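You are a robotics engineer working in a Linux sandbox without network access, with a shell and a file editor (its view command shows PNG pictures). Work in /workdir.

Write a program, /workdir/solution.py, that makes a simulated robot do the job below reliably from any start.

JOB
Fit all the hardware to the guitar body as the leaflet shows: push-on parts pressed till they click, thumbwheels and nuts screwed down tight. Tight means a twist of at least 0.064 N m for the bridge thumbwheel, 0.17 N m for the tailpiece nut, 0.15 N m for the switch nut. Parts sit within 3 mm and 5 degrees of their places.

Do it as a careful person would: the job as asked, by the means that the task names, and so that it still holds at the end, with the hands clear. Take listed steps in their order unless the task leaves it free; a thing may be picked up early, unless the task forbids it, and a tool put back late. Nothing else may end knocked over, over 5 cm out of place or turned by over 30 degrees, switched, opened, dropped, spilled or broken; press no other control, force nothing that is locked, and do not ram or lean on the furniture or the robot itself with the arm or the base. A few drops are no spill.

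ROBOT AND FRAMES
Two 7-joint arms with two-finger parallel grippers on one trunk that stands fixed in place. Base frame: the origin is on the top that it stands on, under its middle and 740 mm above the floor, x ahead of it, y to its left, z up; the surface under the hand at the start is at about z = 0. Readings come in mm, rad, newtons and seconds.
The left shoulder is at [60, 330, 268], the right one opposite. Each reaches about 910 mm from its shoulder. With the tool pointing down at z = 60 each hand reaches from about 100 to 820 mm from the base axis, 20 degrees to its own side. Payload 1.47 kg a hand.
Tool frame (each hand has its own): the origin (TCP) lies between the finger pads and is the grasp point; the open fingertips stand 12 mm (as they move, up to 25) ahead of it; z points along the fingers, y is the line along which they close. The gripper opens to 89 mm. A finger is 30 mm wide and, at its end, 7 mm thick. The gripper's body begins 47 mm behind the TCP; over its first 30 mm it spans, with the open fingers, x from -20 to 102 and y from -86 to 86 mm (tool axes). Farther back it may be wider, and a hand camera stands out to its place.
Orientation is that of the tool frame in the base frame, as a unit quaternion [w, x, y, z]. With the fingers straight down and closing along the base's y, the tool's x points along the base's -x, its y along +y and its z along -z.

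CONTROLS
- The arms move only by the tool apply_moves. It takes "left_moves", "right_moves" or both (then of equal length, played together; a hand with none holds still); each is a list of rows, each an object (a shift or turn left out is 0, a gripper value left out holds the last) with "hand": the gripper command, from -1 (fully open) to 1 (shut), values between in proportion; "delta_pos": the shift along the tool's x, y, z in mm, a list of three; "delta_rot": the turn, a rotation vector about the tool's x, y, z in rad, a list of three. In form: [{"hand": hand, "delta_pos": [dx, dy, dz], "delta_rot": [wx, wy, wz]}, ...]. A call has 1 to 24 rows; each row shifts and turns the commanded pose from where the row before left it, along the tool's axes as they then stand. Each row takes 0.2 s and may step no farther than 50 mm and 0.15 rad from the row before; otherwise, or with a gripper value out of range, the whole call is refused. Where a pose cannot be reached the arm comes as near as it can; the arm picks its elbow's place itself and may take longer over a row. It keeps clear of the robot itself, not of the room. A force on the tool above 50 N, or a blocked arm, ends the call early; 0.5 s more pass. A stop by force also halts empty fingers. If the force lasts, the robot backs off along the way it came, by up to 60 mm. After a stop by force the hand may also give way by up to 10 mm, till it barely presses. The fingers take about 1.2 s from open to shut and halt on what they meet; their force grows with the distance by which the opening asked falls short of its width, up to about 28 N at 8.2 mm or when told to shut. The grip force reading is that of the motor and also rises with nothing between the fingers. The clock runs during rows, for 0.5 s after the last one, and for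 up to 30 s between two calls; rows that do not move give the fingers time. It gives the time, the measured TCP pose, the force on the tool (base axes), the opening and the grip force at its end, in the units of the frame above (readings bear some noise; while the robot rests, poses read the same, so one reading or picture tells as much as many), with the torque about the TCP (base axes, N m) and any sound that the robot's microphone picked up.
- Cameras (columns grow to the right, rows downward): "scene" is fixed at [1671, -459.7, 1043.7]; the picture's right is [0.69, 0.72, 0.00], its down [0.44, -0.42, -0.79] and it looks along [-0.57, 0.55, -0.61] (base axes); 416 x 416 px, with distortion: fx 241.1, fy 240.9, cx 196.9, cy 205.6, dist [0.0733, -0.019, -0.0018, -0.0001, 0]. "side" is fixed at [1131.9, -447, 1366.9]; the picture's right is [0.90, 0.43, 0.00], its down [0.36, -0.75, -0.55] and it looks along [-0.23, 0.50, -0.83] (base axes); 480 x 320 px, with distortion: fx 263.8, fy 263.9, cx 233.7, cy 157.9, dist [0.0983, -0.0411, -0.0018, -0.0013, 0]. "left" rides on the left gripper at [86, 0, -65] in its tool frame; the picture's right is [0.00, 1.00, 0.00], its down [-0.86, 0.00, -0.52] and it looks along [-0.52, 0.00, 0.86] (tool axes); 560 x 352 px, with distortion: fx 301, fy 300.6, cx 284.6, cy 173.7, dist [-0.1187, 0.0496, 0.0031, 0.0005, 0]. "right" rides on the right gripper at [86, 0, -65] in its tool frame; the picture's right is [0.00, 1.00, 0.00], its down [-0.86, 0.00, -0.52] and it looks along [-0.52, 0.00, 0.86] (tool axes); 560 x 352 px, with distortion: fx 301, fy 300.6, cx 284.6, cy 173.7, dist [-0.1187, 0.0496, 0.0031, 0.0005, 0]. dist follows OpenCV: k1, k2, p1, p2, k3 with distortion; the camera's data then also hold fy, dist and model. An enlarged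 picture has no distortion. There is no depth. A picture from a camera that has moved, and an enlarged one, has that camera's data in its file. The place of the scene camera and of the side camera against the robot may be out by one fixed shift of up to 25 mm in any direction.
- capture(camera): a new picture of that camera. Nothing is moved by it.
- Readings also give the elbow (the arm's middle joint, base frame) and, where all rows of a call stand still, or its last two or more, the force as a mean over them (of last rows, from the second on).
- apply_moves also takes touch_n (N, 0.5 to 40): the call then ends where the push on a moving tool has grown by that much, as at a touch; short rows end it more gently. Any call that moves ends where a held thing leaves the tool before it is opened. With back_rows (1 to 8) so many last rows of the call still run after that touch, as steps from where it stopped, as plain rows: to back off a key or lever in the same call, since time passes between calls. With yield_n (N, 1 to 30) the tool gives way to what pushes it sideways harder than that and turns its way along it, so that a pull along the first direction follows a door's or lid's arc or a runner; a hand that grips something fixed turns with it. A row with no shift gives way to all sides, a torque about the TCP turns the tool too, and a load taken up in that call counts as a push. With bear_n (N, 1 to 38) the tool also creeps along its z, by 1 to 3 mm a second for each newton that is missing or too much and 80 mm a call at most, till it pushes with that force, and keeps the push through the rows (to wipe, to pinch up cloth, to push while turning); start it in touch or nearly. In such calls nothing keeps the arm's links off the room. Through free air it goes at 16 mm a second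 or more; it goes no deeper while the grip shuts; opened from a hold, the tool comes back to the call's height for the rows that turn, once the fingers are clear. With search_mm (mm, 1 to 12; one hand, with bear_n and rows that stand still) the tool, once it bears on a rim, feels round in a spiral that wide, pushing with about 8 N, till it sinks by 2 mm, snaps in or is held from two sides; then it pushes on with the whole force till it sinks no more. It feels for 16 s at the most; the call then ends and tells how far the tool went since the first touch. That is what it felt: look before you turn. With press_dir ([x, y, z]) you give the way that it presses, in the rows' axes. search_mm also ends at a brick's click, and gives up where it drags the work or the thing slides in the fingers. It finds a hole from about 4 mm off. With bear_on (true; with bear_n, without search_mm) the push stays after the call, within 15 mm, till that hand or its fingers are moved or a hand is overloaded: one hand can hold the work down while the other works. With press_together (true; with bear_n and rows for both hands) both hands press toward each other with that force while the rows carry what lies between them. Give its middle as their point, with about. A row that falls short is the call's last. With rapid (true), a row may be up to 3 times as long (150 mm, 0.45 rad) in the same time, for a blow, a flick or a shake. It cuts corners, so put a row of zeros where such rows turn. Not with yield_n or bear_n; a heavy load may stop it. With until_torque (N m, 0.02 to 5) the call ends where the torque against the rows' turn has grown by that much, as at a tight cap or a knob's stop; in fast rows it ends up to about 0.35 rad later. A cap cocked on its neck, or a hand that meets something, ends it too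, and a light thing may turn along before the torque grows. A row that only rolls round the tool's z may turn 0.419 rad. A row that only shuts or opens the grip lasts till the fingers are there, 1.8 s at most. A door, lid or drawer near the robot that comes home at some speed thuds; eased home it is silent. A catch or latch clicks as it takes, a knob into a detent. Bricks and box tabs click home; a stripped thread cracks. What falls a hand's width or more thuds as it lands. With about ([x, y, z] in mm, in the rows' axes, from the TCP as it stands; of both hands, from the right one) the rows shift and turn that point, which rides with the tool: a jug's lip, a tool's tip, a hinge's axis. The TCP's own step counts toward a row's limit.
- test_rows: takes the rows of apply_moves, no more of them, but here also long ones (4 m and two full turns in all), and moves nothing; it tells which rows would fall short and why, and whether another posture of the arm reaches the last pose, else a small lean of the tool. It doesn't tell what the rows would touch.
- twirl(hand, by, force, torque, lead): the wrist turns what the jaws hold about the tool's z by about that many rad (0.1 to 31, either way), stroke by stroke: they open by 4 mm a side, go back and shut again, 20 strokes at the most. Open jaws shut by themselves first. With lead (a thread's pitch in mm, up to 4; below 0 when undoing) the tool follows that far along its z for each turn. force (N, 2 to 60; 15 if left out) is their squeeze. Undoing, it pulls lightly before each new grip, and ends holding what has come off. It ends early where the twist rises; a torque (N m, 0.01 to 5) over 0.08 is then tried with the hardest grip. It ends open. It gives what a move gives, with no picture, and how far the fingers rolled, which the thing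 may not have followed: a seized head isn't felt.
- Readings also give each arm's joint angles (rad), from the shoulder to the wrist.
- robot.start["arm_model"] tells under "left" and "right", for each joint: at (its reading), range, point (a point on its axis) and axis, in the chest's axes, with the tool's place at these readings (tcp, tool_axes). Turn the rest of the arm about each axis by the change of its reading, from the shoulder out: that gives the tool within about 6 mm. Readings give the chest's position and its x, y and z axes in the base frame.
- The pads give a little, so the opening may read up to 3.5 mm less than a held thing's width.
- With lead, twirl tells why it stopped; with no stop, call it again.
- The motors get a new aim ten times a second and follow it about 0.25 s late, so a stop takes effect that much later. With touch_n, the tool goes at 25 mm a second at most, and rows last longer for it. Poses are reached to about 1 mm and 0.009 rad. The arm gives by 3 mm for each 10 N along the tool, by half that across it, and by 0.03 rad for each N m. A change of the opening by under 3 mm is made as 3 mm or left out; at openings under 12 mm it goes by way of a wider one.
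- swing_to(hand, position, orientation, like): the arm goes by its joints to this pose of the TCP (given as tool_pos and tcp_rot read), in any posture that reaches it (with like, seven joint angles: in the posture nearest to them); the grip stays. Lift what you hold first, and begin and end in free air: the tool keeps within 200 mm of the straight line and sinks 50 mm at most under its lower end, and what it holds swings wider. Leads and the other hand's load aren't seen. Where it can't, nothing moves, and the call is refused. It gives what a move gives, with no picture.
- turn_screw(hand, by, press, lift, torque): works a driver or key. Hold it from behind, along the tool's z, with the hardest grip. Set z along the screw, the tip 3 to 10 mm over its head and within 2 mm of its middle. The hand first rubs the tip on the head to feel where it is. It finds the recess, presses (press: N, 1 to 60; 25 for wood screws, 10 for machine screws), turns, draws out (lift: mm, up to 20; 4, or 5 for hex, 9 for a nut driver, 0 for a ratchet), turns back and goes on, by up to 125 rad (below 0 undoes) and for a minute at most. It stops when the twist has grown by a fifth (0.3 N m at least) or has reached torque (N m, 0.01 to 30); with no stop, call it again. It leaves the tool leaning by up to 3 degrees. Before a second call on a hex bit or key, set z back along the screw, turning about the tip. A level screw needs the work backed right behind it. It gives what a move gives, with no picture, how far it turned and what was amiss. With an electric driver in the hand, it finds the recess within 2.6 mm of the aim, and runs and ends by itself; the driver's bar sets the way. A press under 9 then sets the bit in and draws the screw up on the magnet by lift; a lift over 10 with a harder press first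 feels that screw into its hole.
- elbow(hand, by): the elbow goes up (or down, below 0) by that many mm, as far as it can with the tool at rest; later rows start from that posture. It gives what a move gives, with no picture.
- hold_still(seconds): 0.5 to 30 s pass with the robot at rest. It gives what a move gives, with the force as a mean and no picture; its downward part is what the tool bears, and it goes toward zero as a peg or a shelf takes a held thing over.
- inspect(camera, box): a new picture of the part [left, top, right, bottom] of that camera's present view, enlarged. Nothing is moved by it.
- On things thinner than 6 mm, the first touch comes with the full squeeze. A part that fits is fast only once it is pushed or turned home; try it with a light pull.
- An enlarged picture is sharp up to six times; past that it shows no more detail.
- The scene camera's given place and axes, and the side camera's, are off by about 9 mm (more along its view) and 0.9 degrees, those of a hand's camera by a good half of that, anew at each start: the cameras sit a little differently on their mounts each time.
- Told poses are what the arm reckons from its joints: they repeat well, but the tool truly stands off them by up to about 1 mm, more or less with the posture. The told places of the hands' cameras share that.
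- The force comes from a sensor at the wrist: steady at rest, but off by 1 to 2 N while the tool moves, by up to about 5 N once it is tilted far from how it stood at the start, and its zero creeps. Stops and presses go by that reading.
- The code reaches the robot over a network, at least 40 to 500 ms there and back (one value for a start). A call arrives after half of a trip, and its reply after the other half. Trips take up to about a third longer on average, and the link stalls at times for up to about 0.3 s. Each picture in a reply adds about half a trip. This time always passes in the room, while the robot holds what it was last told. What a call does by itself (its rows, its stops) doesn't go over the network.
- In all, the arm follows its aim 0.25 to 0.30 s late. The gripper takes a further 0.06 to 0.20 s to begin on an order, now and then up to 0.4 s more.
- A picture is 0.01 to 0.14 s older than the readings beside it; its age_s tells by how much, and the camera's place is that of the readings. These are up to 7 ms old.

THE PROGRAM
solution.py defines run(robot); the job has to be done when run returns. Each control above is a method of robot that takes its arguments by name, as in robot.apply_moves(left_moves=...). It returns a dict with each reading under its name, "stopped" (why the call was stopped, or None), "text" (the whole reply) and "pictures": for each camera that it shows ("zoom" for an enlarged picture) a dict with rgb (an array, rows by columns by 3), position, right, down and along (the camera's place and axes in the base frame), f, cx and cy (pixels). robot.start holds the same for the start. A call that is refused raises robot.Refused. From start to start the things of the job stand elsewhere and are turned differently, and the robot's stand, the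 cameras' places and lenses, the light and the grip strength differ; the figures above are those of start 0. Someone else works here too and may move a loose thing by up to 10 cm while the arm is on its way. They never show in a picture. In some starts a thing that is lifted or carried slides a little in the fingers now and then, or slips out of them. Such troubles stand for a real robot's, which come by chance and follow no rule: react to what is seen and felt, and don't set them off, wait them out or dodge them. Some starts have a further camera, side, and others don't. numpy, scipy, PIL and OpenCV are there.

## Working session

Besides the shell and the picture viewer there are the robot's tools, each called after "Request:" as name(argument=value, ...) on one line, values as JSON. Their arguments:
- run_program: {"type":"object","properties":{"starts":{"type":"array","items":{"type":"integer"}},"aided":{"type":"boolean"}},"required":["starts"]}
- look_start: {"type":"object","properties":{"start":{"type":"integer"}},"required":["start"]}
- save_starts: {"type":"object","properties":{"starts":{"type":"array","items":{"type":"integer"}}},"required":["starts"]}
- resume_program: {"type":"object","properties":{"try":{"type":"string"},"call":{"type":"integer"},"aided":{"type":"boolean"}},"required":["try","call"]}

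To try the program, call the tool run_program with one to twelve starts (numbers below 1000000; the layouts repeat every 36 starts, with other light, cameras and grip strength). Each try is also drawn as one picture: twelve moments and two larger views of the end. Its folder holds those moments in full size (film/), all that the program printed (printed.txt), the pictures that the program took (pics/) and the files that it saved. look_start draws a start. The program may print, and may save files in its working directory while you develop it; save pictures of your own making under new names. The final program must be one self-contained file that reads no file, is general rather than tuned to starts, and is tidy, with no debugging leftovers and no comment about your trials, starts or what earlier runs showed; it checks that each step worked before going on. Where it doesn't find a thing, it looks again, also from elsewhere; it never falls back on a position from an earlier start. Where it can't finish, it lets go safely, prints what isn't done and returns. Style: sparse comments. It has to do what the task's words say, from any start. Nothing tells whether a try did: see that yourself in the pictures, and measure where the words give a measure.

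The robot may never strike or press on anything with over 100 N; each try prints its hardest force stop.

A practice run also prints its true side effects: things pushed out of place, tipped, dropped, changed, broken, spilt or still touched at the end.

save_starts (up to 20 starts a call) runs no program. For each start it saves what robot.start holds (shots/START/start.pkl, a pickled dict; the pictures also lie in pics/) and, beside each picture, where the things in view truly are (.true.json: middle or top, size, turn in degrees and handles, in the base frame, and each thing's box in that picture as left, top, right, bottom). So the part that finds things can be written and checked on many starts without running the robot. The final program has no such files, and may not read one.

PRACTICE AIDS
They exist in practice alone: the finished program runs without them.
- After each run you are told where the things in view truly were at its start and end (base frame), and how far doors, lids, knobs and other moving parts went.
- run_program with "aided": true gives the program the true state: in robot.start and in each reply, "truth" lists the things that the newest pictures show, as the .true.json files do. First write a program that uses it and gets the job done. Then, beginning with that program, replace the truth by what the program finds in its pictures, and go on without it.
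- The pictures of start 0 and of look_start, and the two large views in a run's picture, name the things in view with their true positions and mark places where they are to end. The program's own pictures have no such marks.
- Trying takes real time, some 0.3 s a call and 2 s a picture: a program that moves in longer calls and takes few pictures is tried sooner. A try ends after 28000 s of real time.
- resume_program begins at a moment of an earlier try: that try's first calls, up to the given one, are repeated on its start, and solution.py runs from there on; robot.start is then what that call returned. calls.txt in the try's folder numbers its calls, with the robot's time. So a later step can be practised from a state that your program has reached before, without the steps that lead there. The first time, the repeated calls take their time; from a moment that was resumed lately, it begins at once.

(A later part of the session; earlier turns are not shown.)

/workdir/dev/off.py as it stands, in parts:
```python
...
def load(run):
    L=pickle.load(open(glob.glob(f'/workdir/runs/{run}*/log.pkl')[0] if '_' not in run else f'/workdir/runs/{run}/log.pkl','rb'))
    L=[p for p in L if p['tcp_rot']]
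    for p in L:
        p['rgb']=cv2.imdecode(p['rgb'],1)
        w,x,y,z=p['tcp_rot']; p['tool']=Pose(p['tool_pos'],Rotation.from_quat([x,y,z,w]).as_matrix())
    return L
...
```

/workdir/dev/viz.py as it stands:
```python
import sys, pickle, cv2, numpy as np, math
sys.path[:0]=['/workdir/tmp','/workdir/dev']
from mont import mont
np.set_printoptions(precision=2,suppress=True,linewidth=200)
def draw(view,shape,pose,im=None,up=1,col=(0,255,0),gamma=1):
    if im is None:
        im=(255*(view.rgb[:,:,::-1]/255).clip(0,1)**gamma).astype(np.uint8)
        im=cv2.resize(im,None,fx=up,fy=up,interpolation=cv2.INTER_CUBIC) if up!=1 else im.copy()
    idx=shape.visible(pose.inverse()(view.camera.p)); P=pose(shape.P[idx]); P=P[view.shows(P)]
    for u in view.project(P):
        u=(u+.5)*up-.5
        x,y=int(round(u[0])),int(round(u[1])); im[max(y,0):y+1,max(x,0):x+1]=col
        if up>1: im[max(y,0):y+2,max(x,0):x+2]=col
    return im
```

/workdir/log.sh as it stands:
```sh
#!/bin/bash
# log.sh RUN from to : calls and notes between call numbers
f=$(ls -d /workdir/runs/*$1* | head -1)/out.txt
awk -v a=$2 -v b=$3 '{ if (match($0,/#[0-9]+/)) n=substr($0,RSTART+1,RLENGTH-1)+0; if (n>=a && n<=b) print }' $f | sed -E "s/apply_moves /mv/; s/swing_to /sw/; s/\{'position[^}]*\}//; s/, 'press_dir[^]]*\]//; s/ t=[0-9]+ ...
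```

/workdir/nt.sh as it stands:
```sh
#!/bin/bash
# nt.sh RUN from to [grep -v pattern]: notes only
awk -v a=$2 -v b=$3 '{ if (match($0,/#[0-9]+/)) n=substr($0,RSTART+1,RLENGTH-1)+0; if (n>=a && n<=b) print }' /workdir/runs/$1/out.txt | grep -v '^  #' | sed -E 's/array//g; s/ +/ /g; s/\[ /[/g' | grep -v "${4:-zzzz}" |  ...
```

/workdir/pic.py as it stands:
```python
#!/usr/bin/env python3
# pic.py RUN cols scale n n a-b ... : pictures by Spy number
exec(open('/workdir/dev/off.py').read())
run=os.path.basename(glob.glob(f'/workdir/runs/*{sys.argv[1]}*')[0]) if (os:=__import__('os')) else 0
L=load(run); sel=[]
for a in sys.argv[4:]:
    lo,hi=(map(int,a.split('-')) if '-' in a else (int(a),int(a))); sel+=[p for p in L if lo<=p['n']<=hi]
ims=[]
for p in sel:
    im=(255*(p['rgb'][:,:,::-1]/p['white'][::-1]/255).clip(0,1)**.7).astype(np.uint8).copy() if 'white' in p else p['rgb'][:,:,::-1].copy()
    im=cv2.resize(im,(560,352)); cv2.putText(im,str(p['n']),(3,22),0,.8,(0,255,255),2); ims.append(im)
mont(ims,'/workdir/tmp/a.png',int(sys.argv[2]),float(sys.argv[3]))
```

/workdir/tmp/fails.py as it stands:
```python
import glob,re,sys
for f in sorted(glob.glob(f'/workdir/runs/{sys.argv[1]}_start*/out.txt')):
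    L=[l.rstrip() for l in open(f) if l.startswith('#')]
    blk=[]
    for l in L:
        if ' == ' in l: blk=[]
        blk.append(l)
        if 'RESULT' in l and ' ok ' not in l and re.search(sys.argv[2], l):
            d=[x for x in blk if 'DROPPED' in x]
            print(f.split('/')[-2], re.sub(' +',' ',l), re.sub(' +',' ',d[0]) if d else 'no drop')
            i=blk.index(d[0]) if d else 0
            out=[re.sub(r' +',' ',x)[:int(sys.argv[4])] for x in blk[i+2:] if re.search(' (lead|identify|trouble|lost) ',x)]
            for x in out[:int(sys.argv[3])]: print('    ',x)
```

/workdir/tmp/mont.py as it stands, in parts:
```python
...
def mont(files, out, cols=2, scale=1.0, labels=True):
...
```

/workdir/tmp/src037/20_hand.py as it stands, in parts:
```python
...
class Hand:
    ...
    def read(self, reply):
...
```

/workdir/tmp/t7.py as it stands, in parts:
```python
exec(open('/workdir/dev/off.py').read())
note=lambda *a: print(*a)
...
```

View /workdir/tmp/a.png

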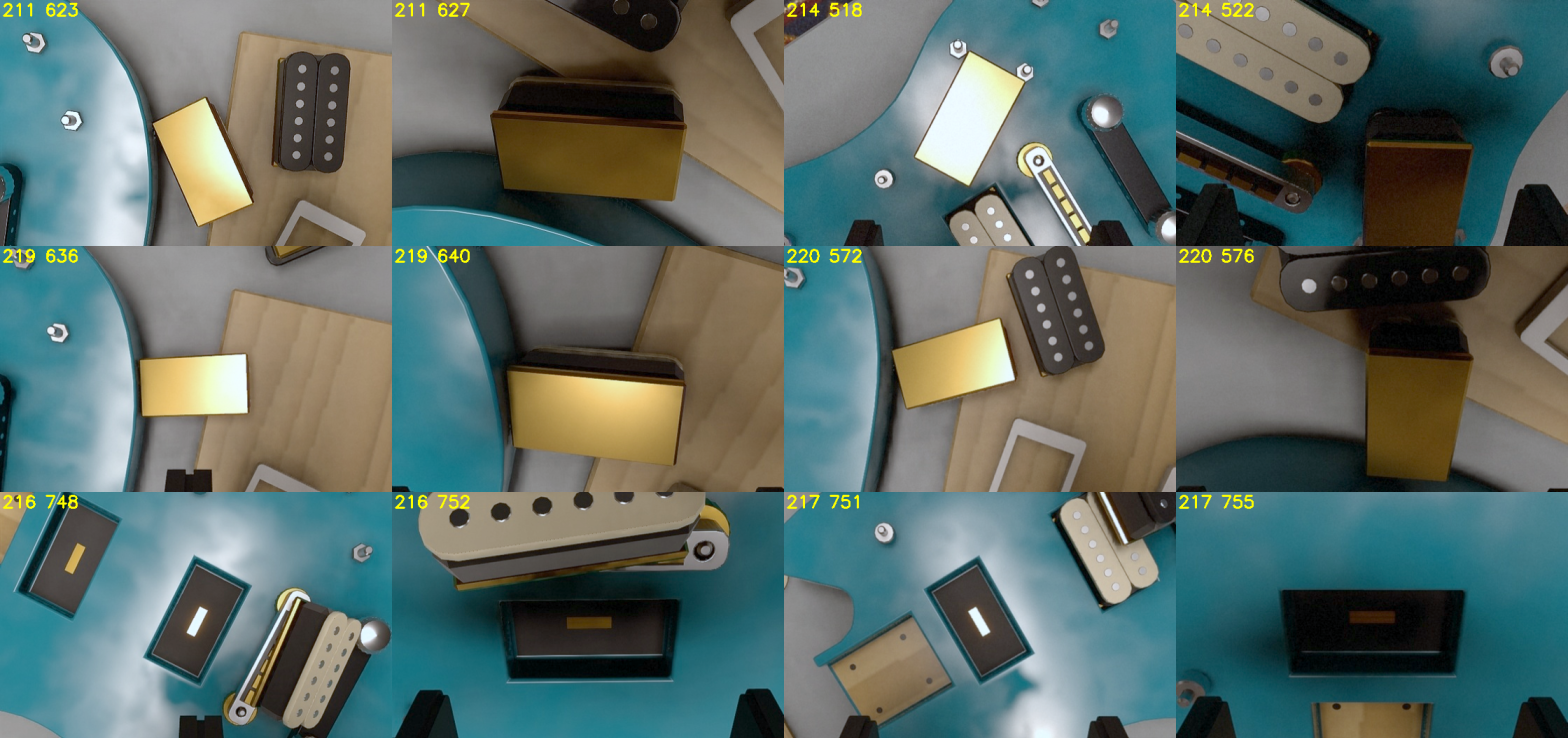

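```bash
cd /workdir; python3 tmp/fails.py 037 "ring" 4 105 | cut -c1-125; ./nt.sh 037_start220 660 714 "grip own" | tail -22
```

```text
037_start210 #922 RESULT pickup ring FAIL 6 792 130 #807 DROPPED pickup ring [ 516.1 -163.6 112.6]
     #815 lead pickup ring [ 513.14 -250.65 42.86] 1.24
     #821 identify pickup ring 0.94 [] [ 513.67 -251.52 45.88] tilt 0.0
     #831 trouble something is in the way of the fingers at the pickup ring
     #838 identify pickup ring 0.94 [] [ 513.62 -251.61 45.88] tilt 0.0
037_start211 #956 RESULT pickup ring LOST 0 892 64 no drop
     #897 lead pickup ring [ 525. -333.75 8. ] 0.9
     #900 lead pickup ring [588.75 92.5 8. ] 0.9
     #903 lead pickup ring [541.25 212.5 8. ] 0.8
     #905 lead pickup ring [ 521.25 -128.75 42. ] 0.75
037_start212 #782 RESULT pickup ring FAIL 6 590 192 #632 DROPPED pickup ring [530.3 89.8 113. ]
     #642 identify pickup ring 0.25 [] [539.36 67.94 29.88] tilt 0.0
     #647 lead pickup ring [522.45 47.18 46.08] 1.07
     #654 identify pickup ring 0.81 [] [522.68 48.18 50.97] tilt 0.24
     #668 trouble something is in the way of the fingers at the pickup ring
037_start213 #986 RESULT pickup ring FAIL 6 817 169 #832 DROPPED pickup ring [524.1 2.6 111.7]
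     #842 identify pickup ring 0.22 [] [524.33 -0.84 48.44] tilt 0.66
     #847 identify pickup ring 0.11 [] [534.49 -24.61 35.5 ] tilt 0.22
     #852 lead pickup ring [521.83 -45.92 46.26] 0.91
     #859 identify pickup ring 0.9 [] [521.12 -45.72 49.62] tilt 0.17
037_start214 #733 RESULT pickup ring FAIL 6 601 132 #616 DROPPED pickup ring [ 521.7 -121.1 114.2]
     #624 lead pickup ring [ 499.2 -209.88 -6.41] 1.19
     #632 identify pickup ring 0.93 [] [ 501.18 -202.05 8.05] tilt 0.19
     #644 trouble something is in the way of the fingers at the pickup ring
     #651 identify pickup ring 0.94 [] [ 501.1 -201.81 8.46] tilt 0.2
037_start214 #877 RESULT pickup ring FAIL 6 733 144 #757 DROPPED pickup ring [ 480.5 -198.2 113.2]
     #765 lead pickup ring [ 502.46 -193.79 0.98] 1.3
     #771 identify pickup ring 0.92 [] [ 502.46 -193.65 3.88] tilt 0.0
     #782 trouble something is in the way of the fingers at the pickup ring
     #789 identify pickup ring 0.94 [] [ 502.64 -193.42 3.88] tilt 0.0
037_start215 #1085 RESULT pickup ring FAIL 6 943 142 #958 DROPPED pickup ring [ 524.9 -149.9 111.9]
     #966 lead pickup ring [ 514.33 -262.59 13.83] 1.17
     #972 identify pickup ring 0.94 [] [ 513.91 -272.33 11.88] tilt 0.0
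     #984 trouble something is in the way of the fingers at the pickup ring
     #993 identify pickup ring 0.93 [] [ 513.96 -272.53 11.88] tilt 0.0
037_start215 #1224 RESULT pickup ring FAIL 6 1085 139 no drop
     #1092 identify pickup ring 0.94 [] [ 514.24 -272.65 11.88] tilt 0.0
     #1105 trouble something is in the way of the fingers at the pickup ring
     #1112 identify pickup ring 0.95 [] [ 514.03 -272.92 11.88] tilt 0.0
     #1123 trouble something is in the way of the fingers at the pickup ring
037_start216 #1130 RESULT pickup ring FAIL 6 957 173 #972 DROPPED pickup ring [ 517. -161.6 112. ]
     #980 lead pickup ring [ 546.25 -135. 42. ] 0.9
     #986 identify pickup ring 0.22 [] [ 544.16 -131.75 57.11] tilt 0.27
     #986 lead pickup ring [533.75 166.25 8. ] 0.8
     #994 lead pickup ring [516.25 151.25 42. ] 0.71
037_start216 #1278 RESULT pickup ring FAIL 6 1130 148 no drop
     #1137 identify pickup ring 0.94 [] [ 511.67 -321.71 11.88] tilt 0.0
     #1155 trouble something is in the way of the fingers at the pickup ring
     #1164 identify pickup ring 0.94 [] [ 511.28 -321.58 11.88] tilt 0.0
     #1176 trouble something is in the way of the fingers at the pickup ring
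037_start217 #1161 RESULT pickup ring FAIL 6 951 210 no drop
     #954 lead pickup ring [ 515.12 -203.73 3.46] 0.46
     #956 lead pickup ring [ 608.84 -222.04 16.42] 0.34
     #958 lead pickup ring [494.89 158.23 7.99] 0.34
     #965 identify pickup ring 0.38 [] [500.74 164.72 30.46] tilt 0.09
037_start218 #761 RESULT pickup ring FAIL 6 634 127 #651 DROPPED pickup ring [485.8 93.1 112.1]
     #661 identify pickup ring 0.27 [] [508.2 88.3 49.7] tilt 0.43
     #664 identify pickup ring 0.23 [] [519.32 82.54 55.14] tilt 0.29
     #669 lead pickup ring [509.37 39.44 38.37] 0.99
     #676 identify pickup ring 0.88 [] [509.66 36.94 51.39] tilt 0.25
037_start219 #892 RESULT pickup ring LOST 2 764 128 #804 DROPPED pickup ring [ 515.7 -231.8 117. ]
     #810 lead pickup ring [ 517.48 -303.2 7.16] 1.34
     #816 identify pickup ring 0.94 [] [ 517.35 -303.98 11.88] tilt 0.0
     #823 trouble the right hand was stopped on its way (stopped in row 9 (right hand): the held thing left th
     #833 lead pickup ring [553.75 -71.25 42. ] 0.8
 raise Lost('the guitar body is not to be seen')
<run_path>.Lost: the guitar body is not to be seen

During handling of the above exception, another exception occurred:

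Traceback (most recent call last):
 File "solution.py", line 1616, in run
 try: _run(spy)
 ~~~~^^^^^
 File "solution.py", line 1559, in run
 job.recover()
 ~~~~~~~~~~~^^
 File "solution.py", line 1525, in recover
 self.set_down(hand)
 ~~~~~~~~~~~~~^^^^^^
 File "solution.py", line 1313, in set_down
 self.find_guitar(hand)
 ~~~~~~~~~~~~~~~~^^^^^^
 File "solution.py", line 1070, in find_guitar
 raise Lost('the guitar body is not to be seen')
<run_path>.Lost: the guitar body is not to be seen
```

```bash
cd /workdir; ./log.sh 037_start210 821 850 | cut -c1-130; echo; ./nt.sh 037_start215 972 1030 "above"; echo;  ./nt.sh 037_start220 645 714 "grip own" | grep '^#' | tail -14;  python3 - <<'E'
exec(open('/workdir/dev/off.py').read())
ims=[]
for run,lo,hi in (('037_start210',816,818),('037_start212',648,651),('037_start213',853,856),('037_start214',625,629),('037_start215',967,969),('037_start216',1131,1134),('037_start218',670,673),('037_start220',700,714)):
    L=[p for p in load(run) if lo<=p['n']<=hi][-1:]
    for p in L:
        im=(255*(p['rgb'][:,:,::-1]/p['white'][::-1]/255).clip(0,1)**.7).astype(np.uint8).copy()
        im=cv2.resize(im,(560,352)); cv2.putText(im,run[-3:]+' '+str(p['n']),(3,22),0,.8,(0,255,255),2); ims.append(im)
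mont(ims,'/workdir/tmp/a.png',4,0.7)
E
```

```text
#821 identify pickup ring 0.94 [] [ 513.67 -251.52 45.88] tilt 0.0
#821 grip own 0.0 crowd 5.03 clash 6.58 strain 0.0 roll -0.2
 #822 mvr p=[513.0,-251.6,113.7] F=[0.0,1.3,-0.2] w=55.9 
 #823 mvr p=[513.8,-251.0,113.6] F=[-0.1,1.3,-0.3] w=55.9 
 #824 mvr T p=[513.7,-251.7,76.9] F=[-0.6,0.8,1.0] w=55.9 STOP:row 15 touch 
 #825 mvr p=[513.7,-251.0,76.2] F=[-0.7,1.9,6.2] w=56.4 g=1.4 
 #826 mvr p=[513.2,-251.8,76.9] F=[-0.1,2.1,0.8] w=55.9 
#826 contact [ 512.19 -225.5 55.28] [ -1.79 -26.26 21.61] [-0.1 1.1 5.2]
 #827 mvr p=[513.4,-251.7,106.4] F=[-0.5,1.5,0.0] w=55.9 
 #828 mvr p=[513.4,-251.8,107.4] F=[-0.1,1.5,0.2] w=0.0 g=20.3 
 #829 mvr p=[514.2,-251.7,107.7] F=[-0.5,1.6,0.3] w=0.0 g=20.5 
 #830 mvr T p=[513.7,-251.3,69.7] F=[-0.3,1.7,0.4] w=0.0 g=20.4 
 #831 mvr p=[513.1,-251.5,114.4] F=[-0.1,1.3,0.1] w=0.0 g=20.7 
#831 trouble something is in the way of the fingers at the pickup ring
 #832 mvr p=[513.2,-251.2,164.1] F=[-0.4,1.8,-0.3] w=0.0 g=19.8 
 #833 swr p=[464.3,-269.2,207.7] F=[-0.4,1.4,-0.4] w=0.0 g=20.6 
#834 above [(np.float64(0.91),([ 513.,-252.,44.])),(np.float64(0.91),([ 513.,-252.,44.])),(np.float64(0.84),([ 513.,-252.,44.]))]
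#834 grip own 0.15 crowd 6.12 clash 8.46 strain 0.0 roll -0.21
 #835 mvr p=[464.8,-269.2,207.0] F=[-0.4,1.5,-0.7] w=60.5 
 #836 swr p=[513.3,-251.4,165.1] F=[-0.1,1.5,0.0] w=60.5 
 #837 mvr p=[514.0,-252.4,114.1] F=[-0.1,1.7,0.3] w=60.5 
#838 identify pickup ring 0.94 [] [ 513.62 -251.61 45.88] tilt 0.0
#838 grip own 0.0 crowd 5.17 clash 6.67 strain 0.0 roll -0.2
 #839 mvr p=[513.6,-252.3,113.7] F=[0.0,1.7,0.1] w=56.4 
 #840 mvr p=[513.2,-251.5,113.6] F=[-0.3,1.7,0.0] w=56.4 
 #841 mvr T p=[513.5,-251.7,76.4] F=[-0.4,1.2,0.8] w=56.4 STOP:row 15 touch 
 #842 mvr p=[513.4,-251.5,76.0] F=[-1.8,2.5,7.6] w=57.2 g=2.5 
 #843 mvr p=[512.4,-252.0,76.7] F=[0.1,2.2,0.6] w=56.4 
#843 contact [ 506.16 -220.52 54.89] [ -7.3 -31.25 21.81] [-1.4 1.3 6.8]
 #844 mvr p=[512.4,-251.5,107.0] F=[-0.1,1.7,0.0] w=56.4 
 #845 mvr p=[512.8,-251.6,107.5] F=[-0.3,2.1,-0.3] w=0.0 g=22.9 
 #846 mvr p=[513.9,-251.3,107.4] F=[-0.2,1.5,0.0] w=0.0 g=22.5 
 #847 mvr T p=[513.3,-251.8,69.4] F=[-0.1,2.0,-0.1] w=0.0 g=23.7 
 #848 mvr p=[513.5,-251.4,114.2] F=[0.1,1.7,-0.4] w=0.0 g=22.9 
#848 trouble something is in the way of the fingers at the pickup ring
 #849 mvr p=[513.5,-252.3,165.2] F=[-0.2,1.5,-0.5] w=0.0 g=22.4 
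 #850 swr p=[464.4,-269.2,207.2] F=[-0.1,1.7,-0.7] w=0.0 g=23.3 

#972 identify pickup ring 0.94 [] [513.91 -272.33 11.88] tilt 0.0
#972 grip own 0.15 crowd 3.74 clash 0.0 strain 0.0 roll -0.15
#978 contact [502.58 -239.68 16.3 ] [-1.88 -32.19 21.49] [-0.4 1.1 7. ]
#984 trouble something is in the way of the fingers at the pickup ring
#989 grip own 0.6 crowd 4.81 clash 0.0 strain 0.0 roll -0.14
#993 identify pickup ring 0.93 [] [513.96 -272.53 11.88] tilt 0.0
#993 grip own 0.6 crowd 4.81 clash 0.0 strain 0.0 roll -0.14
#1000 contact [536.91 -244.88 16.48] [-0.05 -28.17 21.26] [-1. 1.2 6.6]
#1005 trouble something is in the way of the fingers at the pickup ring
#1008 grip own 0.0 crowd 4.67 clash 6.28 strain 0.0 roll -0.15
#1012 identify pickup ring 0.95 [] [514. -272.65 11.88] tilt 0.0
#1012 grip own 0.0 crowd 4.63 clash 6.26 strain 0.0 roll -0.15
#1018 contact [509.49 -237.41 16.27] [-5.19 -35.45 21.63] [-0.3 1. 6.7]
#1024 trouble something is in the way of the fingers at the pickup ring
#1029 grip own 0.6 crowd 4.81 clash 6.66 strain 0.0 roll -0.15

#686 held [-0.23 -0.19 -0.61] 0.01 0.71 [-0.33 -0.17 -0.47] 0.01 0.71
#686 guitar [516.94 33.47 -0.67] 94.34 support 0.17
#690 find guitar [465.9 -47.51 0. ] 0.23
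#692 find guitar [464.81 4.81 0. ] 0.25
#694 find guitar [523.96 -91.04 0. ] 0.25
#694 lost the guitar body is not to be seen
#697 guitar [517.48 34.9 -0.34] 94.14 support 0.44
#700 find guitar [460.63 -48.63 0. ] 0.23
#702 find guitar [464.39 6.66 0. ] 0.25
#704 find guitar [524.24 -88.46 0. ] 0.24
#707 guitar [517.59 34.49 -0.19] 94.15 support 0.46
#710 find guitar [464.49 -48.48 0. ] 0.23
#712 find guitar [464.16 3.81 0. ] 0.25
#714 find guitar [523.32 -91.17 0. ] 0.25
```

View /workdir/tmp/a.png

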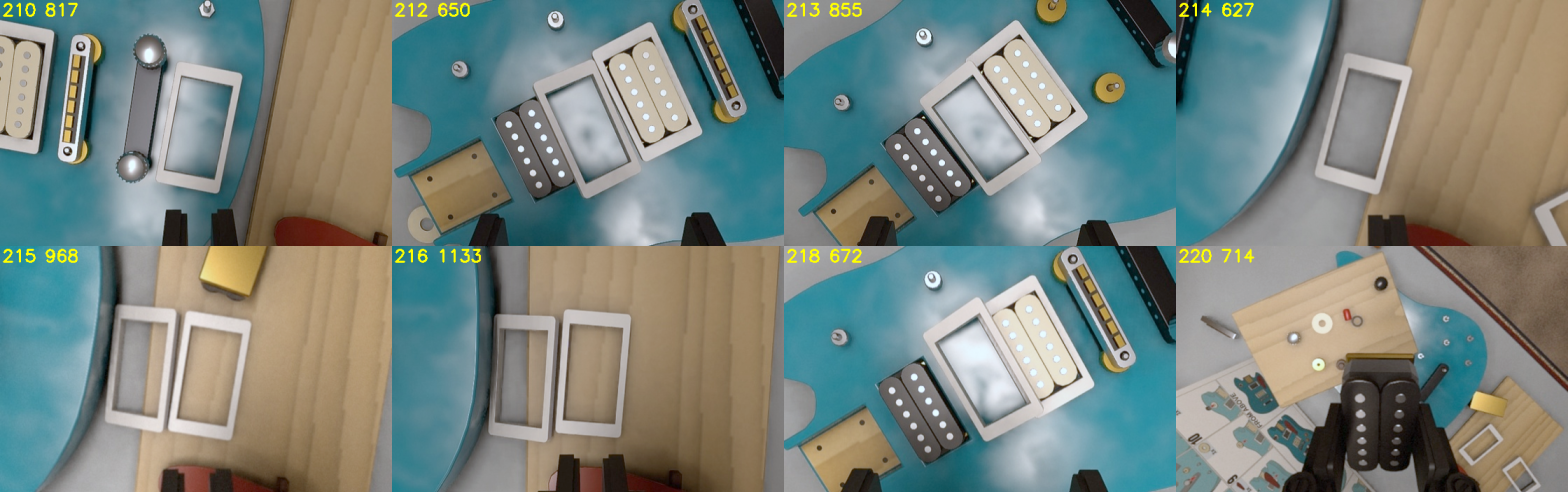

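```bash
cd /workdir; ./nt.sh 037_start220 0 690 "grip own\|above\|probe\|guitar\|check\|held\|eased" | grep '^#' | awk -F'[# ]' '$2>330' | cut -c1-110 | tail -48
```

```text
#494 identify bridge 0.22 [0.18] [346.54 307.9 20.8 ] tilt 1.54
#494 lead bridge [500. 268.75 42. ] 0.77
#497 lead bridge [480. 265. 42.] 0.69
#499 lead bridge [494.26 319.63 -1.43] 0.65
#501 lead bridge [382.91 312.02 -3.64] 0.63
#510 RESULT bridge LOST 0 486 24
#510 == cream pickup [-26. 0. 26.3]
#510 lead cream pickup [487.5 302.5 8. ] 0.9
#513 lead cream pickup [612.55 -361.03 9.22] 0.86
#520 identify cream pickup 0.81 [0.44] [612.76 -361.04 21.65] tilt 0.0
#528 DROPPED cream pickup [525.3 -102.8 130.2]
#528 trouble the right hand was stopped on its way (forced drop)
#537 lead cream pickup [543.57 -251.94 46.97] 0.91
#543 identify cream pickup 0.62 [0.19] [508.52 -276.96 5.06] tilt 2.96
#549 contact [496.94 -281.15 16.51] [6.66 11.38 17.29] [-1. 0.8 6.9]
#550 trouble something is in the way of the fingers at the cream pickup
#561 identify cream pickup 0.59 [0.2] [506.91 -277.04 10.08] tilt 3.12
#566 identify cream pickup 0.36 [0.13] [507.48 -286.44 13.2 ] tilt 1.6
#570 lead cream pickup [578.75 -230. 8. ] 0.9
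#576 identify cream pickup 0.25 [0.11] [601.75 -220.66 24.49] tilt 3.04
#579 identify cream pickup 0.26 [0.11] [573.67 -233.09 24.8 ] tilt 2.67
#579 lead cream pickup [532.5 -107.5 42. ] 0.9
#587 lead cream pickup [495. -110. 42.] 0.9
#590 lead cream pickup [511.25 -305. 8. ] 0.79
#597 identify cream pickup 0.46 [0.16] [510.98 -288.06 26.85] tilt 1.57
#602 identify cream pickup 0.35 [0.13] [502.51 -288.82 36.85] tilt 1.57
#606 lead cream pickup [544.96 -246.83 53.33] 0.95
#612 identify cream pickup 0.45 [0.17] [515.77 -272.06 18.12] tilt 3.01
#617 identify cream pickup 0.34 [0.1] [538.81 -262.26 23.59] tilt 2.9
#617 lead cream pickup [580. -206.25 8. ] 0.9
#624 identify cream pickup 0.58 [0.13] [581.43 -214.92 21.48] tilt 2.95
#629 identify cream pickup 0.24 [0.1] [574.06 -232.2 19.95] tilt 2.85
#629 lead cream pickup [619.51 -261.35 7.52] 0.82
#632 lead cream pickup [502.5 263.75 42. ] 0.79
#635 lead cream pickup [487.5 302.5 8. ] 0.75
#637 lead cream pickup [485. -43.75 42. ] 0.75
#640 lead cream pickup [478.75 260. 42. ] 0.71
#642 lead cream pickup [610.06 -380.11 5.78] 0.56
#645 lost no loose cream pickup is to be seen
#645 RESULT cream pickup LOST 2 510 135
#645 == black pickup [68. 0. 26.3]
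#645 lead black pickup [487.5 302.5 8. ] 0.9
#648 lead black pickup [619.83 -261.01 8.22] 0.87
#655 identify black pickup 0.82 [0.45] [623.73 -267.98 21.65] tilt 0.0
#663 DROPPED black pickup [564.7 -4.4 128.2]
#663 trouble the right hand was stopped on its way (forced drop)
#672 lead black pickup [573.74 -136.71 42.3 ] 1.07
#678 identify black pickup 0.77 [0.32] [575.95 -132.7 62.7 ] tilt 0.21
```

View /workdir/runs/037_start220/film.png

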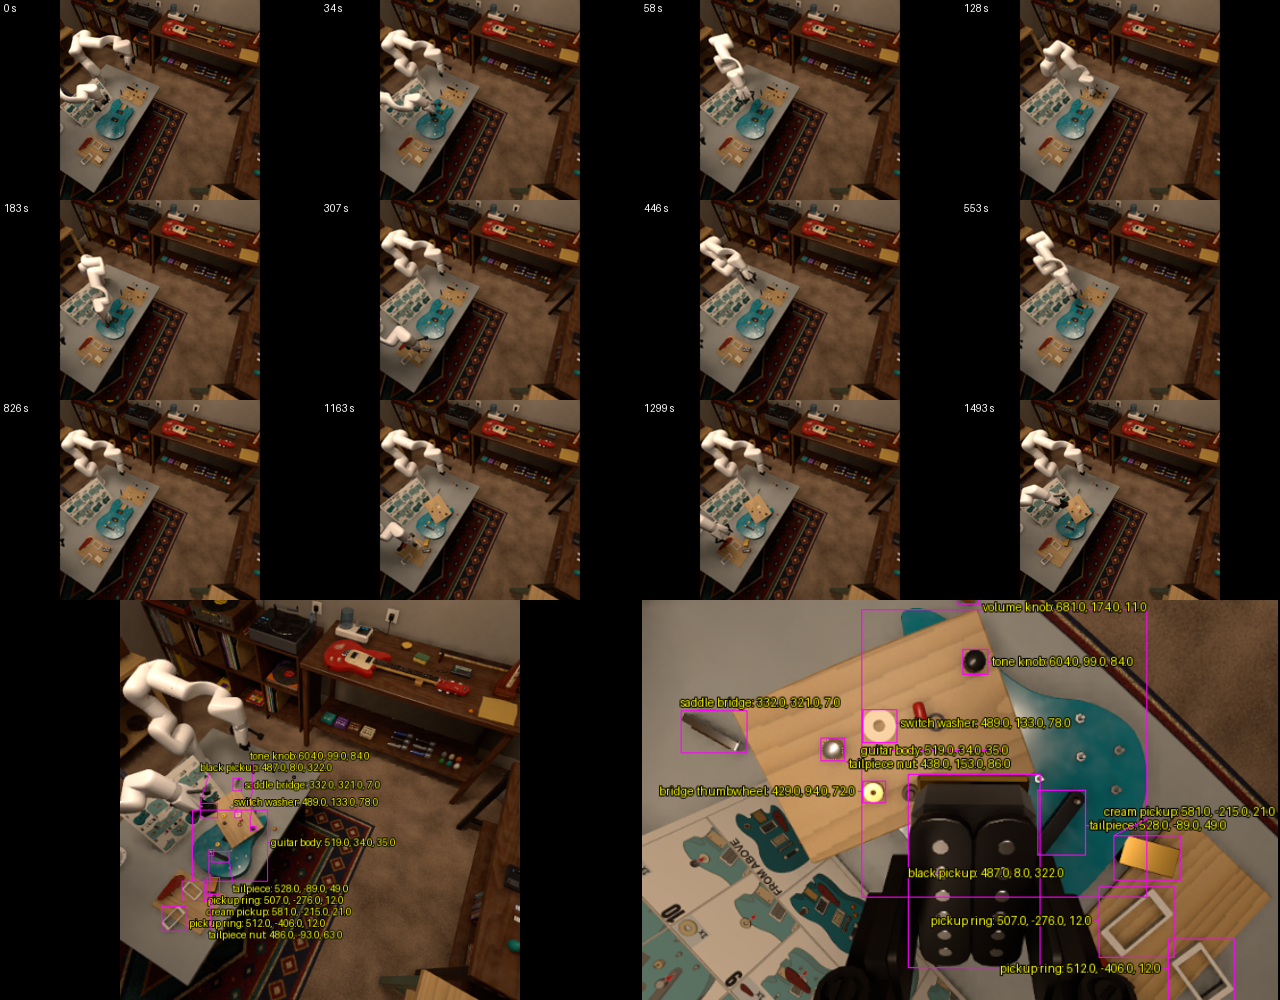

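```bash
cd /workdir; grep -n "t=8[2-9][0-9] \|t=1[01][0-9][0-9] " runs/037_start220/out.txt | sed -n '1p;$p' | cut -c1-60; ./nt.sh 037_start220 100 494 "grip own\|above\|probe\|guitar\|check\|held\|eased" | grep '^#' | cut -c1-110 | tail -62
```

```text
414:  #380 t=823 apply_moves r  p=[485.6, -93.1, 164.4] F=[1
647:  #567 t=1199 apply_moves r  p=[505.7, -287.8, 165.3] F=
#248 identify thumbwheel 0.48 [0.33 0.32 0.21 0.21 0.35] [390.71 303.06 29.09] tilt 1.57
#253 identify thumbwheel 0.61 [0.29 0.33 0.22 0.18 0.34] [384.39 313.51 21.06] tilt 1.12
#253 lead thumbwheel [356.41 342.46 12.52] 0.73
#260 identify thumbwheel 0.54 [0.33 0.31 0.31 0.18 0.37] [363.12 335.05 11.1 ] tilt 1.57
#260 lead thumbwheel [522.45 8.24 35.43] 0.71
#268 identify thumbwheel 0.39 [0.19 0.21 0.17 0.11 0.2 ] [518.58 7.62 37.1 ] tilt 1.57
#268 lost no loose thumbwheel is to be seen
#268 RESULT thumbwheel LOST 0 115 153
#268 == tailpiece [-124. 0. 42.4]
#268 lead tailpiece [490. 301.25 8. ] 0.83
#272 lead tailpiece [439.18 427.72 6.49] 0.81
#278 identify tailpiece 0.82 [0.22] [439.56 426.84 14.65] tilt 0.0
#286 DROPPED tailpiece [492. 57.1 116.3]
#286 trouble the left hand was stopped on its way (forced drop)
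#294 identify tailpiece 0.38 [0.2] [485.71 83.67 42.42] tilt 1.62
#298 lead tailpiece [489.07 157.47 19.65] 1.0
#305 identify tailpiece 0.8 [0.2] [485.34 148.53 45.9 ] tilt 0.28
#320 RESULT tailpiece ok 1 268 52
#320 == tailpiece nut [-124. 41. 55.5]
#320 lead tailpiece nut [476.51 301.57 43.33] 0.98
#327 identify tailpiece nut 0.71 [0.49 0.5 0.35 0.35 0.49] [464.12 304.68 16. ] tilt 0.0
#332 overhang [-19.34 -0.97 -0. ]
#335 DROPPED tailpiece nut [455.7 304.4 113.9]
#335 trouble the left hand was stopped on its way (forced drop)
#344 identify tailpiece nut 0.72 [0.51 0.46 0.31 0.31 0.43] [465.69 306.5 16. ] tilt 0.0
#379 RESULT tailpiece nut ok 1 320 59
#379 == tailpiece nut [-124. -41. 55.5]
#379 lead tailpiece nut [485.4 295.16 8.58] 0.96
#387 identify tailpiece nut 0.3 [0.42 0.11 0.27 0.27 0.16] [484.72 291.98 8. ] tilt 0.0
#387 lead tailpiece nut [480. 265. 42.] 0.9
#390 lead tailpiece nut [501.25 266.25 42. ] 0.9
#392 lead tailpiece nut [524.04 303.74 -4.97] 0.74
#398 identify tailpiece nut 0.64 [0.44 0.31 0.25 0.21 0.41] [522.58 304.05 16. ] tilt 0.0
#406 DROPPED tailpiece nut [443. 13.6 113.6]
#406 trouble the left hand was stopped on its way (forced drop)
#415 lead tailpiece nut [457.62 66.91 32.14] 1.21
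#421 identify tailpiece nut 0.34 [0.36 0.32 0.43 0.33 0.36] [453.16 60.25 34. ] tilt 3.14
#421 lead tailpiece nut [429.45 97.16 46.29] 1.16
#428 identify tailpiece nut 0.56 [0.39 0.15 0.3 0.42 0.09] [428.22 93. 58. ] tilt 3.14
#432 lead tailpiece nut [604.37 107.47 48.5 ] 1.17
#439 identify tailpiece nut 0.36 [0.17 0.3 0.31 0.17 0.21] [604.56 96.05 59.12] tilt 2.58
#439 lead tailpiece nut [675.18 156.89 32.77] 1.1
#446 identify tailpiece nut 0.6 [0.24 0.23 0.31 0.57 0.22] [684.37 174.45 15.02] tilt 1.58
#451 identify tailpiece nut 0.21 [0.22 0.17 0.31 0.55 0.21] [681.22 170.58 1.61] tilt 1.56
#455 lead tailpiece nut [442.18 130.75 44.71] 1.24
#462 identify tailpiece nut 0.41 [0.32 0.38 0.24 0.24 0.32] [437.22 153.74 64.03] tilt 0.48
#462 lead tailpiece nut [330.95 333.29 11.62] 1.08
#470 identify tailpiece nut 0.42 [0.27 0.3 0.13 0.13 0.3 ] [330.51 356.24 11.2 ] tilt 1.57
#473 identify tailpiece nut 0.4 [0.25 0.15 0.11 0.11 0.13] [330.83 322.37 13.88] tilt 1.14
#473 lead tailpiece nut [485.4 295.16 8.58] 0.81
#476 lead tailpiece nut [480. 265. 42.] 0.75
#478 lead tailpiece nut [501.25 266.25 42. ] 0.75
#480 lead tailpiece nut [492.5 322.5 8. ] 0.69
#482 lead tailpiece nut [463.63 363.75 2.88] 0.55
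#484 lead tailpiece nut [590.41 114.63 5.46] 0.42
#486 lost no loose tailpiece nut is to be seen
#486 RESULT tailpiece nut LOST 1 379 107
#486 == bridge [-76. 0. 51.2]
#486 lead bridge [490. 302.5 8. ] 0.88
#488 lead bridge [369.74 327.19 2.41] 0.8
#494 identify bridge 0.22 [0.18] [346.54 307.9 20.8 ] tilt 1.54
#494 lead bridge [500. 268.75 42. ] 0.77
```

```bash
cd /workdir; ./log.sh 037_start220 398 408 | cut -c1-150; ./nt.sh 037_start220 115 200 "grip own\|above\|probe\|guitar\|check\|held\|eased" | grep '^#' | cut -c1-110 | head -20;  ./pic.py 037_start220 3 0.8 381-398 
```

```text
#398 identify tailpiece nut 0.64 [0.44 0.31 0.25 0.21 0.41] [522.58 304.05 16. ] tilt 0.0
#398 grip own 0.15 crowd 0.07 clash 0.0 strain 0.0 roll 0.06
 #399 mvl p=[520.4,305.1,113.9] F=[0.0,0.1,-0.2] w=28.7 
 #400 mvl p=[528.4,304.2,114.1] F=[0.0,0.2,-0.3] w=28.7 
 #401 mvl p=[528.6,304.3,74.0] F=[0.0,0.2,-0.1] w=28.7 
 #402 mvl T p=[528.3,304.4,34.8] F=[-0.1,0.0,-0.2] w=28.7 
 #403 mvl p=[528.0,304.2,34.7] F=[-0.1,0.0,-0.2] w=18.8 g=28.0 
 #404 mvl p=[526.9,304.4,114.9] F=[0.2,0.0,-4.0] w=19.1 g=27.7 
 #405 mvl p=[443.0,13.2,113.6] F=[0.4,0.3,-0.2] w=31.4 
 #406 mvl p=[443.0,13.6,113.6] F=[0.0,0.2,-0.4] w=0.0 g=20.3 
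#406 DROPPED tailpiece nut [443. 13.6 113.6]
#406 trouble the left hand was stopped on its way (forced drop)
 #407 mvl p=[443.0,13.7,113.6] F=[0.0,0.2,-0.4] w=7.9 
 #408 mvl p=[443.0,13.7,113.6] F=[0.0,0.1,-0.4] w=7.9 
#115 RESULT thumbwheel ok 1 58 57
#115 == thumbwheel [-76. -37. 42.6]
#115 lead thumbwheel [464.01 364.31 -2.22] 0.6
#123 identify thumbwheel 0.54 [0.73 0.45 0.35 0.35 0.45] [463.52 361.65 11.75] tilt 0.0
#123 lead thumbwheel [467.57 307.14 5.59] 0.58
#130 identify thumbwheel 0.52 [0.71 0.49 0.33 0.33 0.46] [463.28 305.58 11.75] tilt 0.0
#135 identify thumbwheel 0.45 [0.28 0.16 0.23 0.24 0.15] [484.6 295.47 11.75] tilt 0.0
#135 lead thumbwheel [593.27 -256.94 6.12] 0.45
#143 identify thumbwheel 0.4 [0.45 0.22 0.21 0.21 0.21] [593.3 -262.22 3.75] tilt 0.0
#148 identify thumbwheel 0.38 [0.39 0.26 0.37 0.2 0.25] [600.95 -282.32 3.75] tilt 0.0
#148 lead thumbwheel [589.01 -347.55 8.37] 0.44
#155 identify thumbwheel 0.38 [0.37 0.2 0.25 0.25 0.22] [589.73 -347.61 11.75] tilt 0.0
#160 identify thumbwheel 0.42 [0.38 0.18 0.25 0.25 0.2 ] [587.64 -367.65 11.75] tilt 0.0
#160 lead thumbwheel [586.58 -366.89 12.71] 0.43
#167 identify thumbwheel 0.36 [0.39 0.12 0.18 0.18 0.12] [587.4 -348.22 3.75] tilt 0.0
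#170 identify thumbwheel 0.43 [0.32 0.17 0.26 0.26 0.17] [586.96 -367.64 11.75] tilt 0.0
#170 lead thumbwheel [601.09 -275.29 5.83] 0.42
#177 identify thumbwheel 0.43 [0.44 0.29 0.18 0.18 0.27] [591.94 -262.05 3.75] tilt 0.0
#182 identify thumbwheel 0.36 [0.39 0.24 0.4 0.22 0.26] [601.5 -282.3 3.75] tilt 0.0
```

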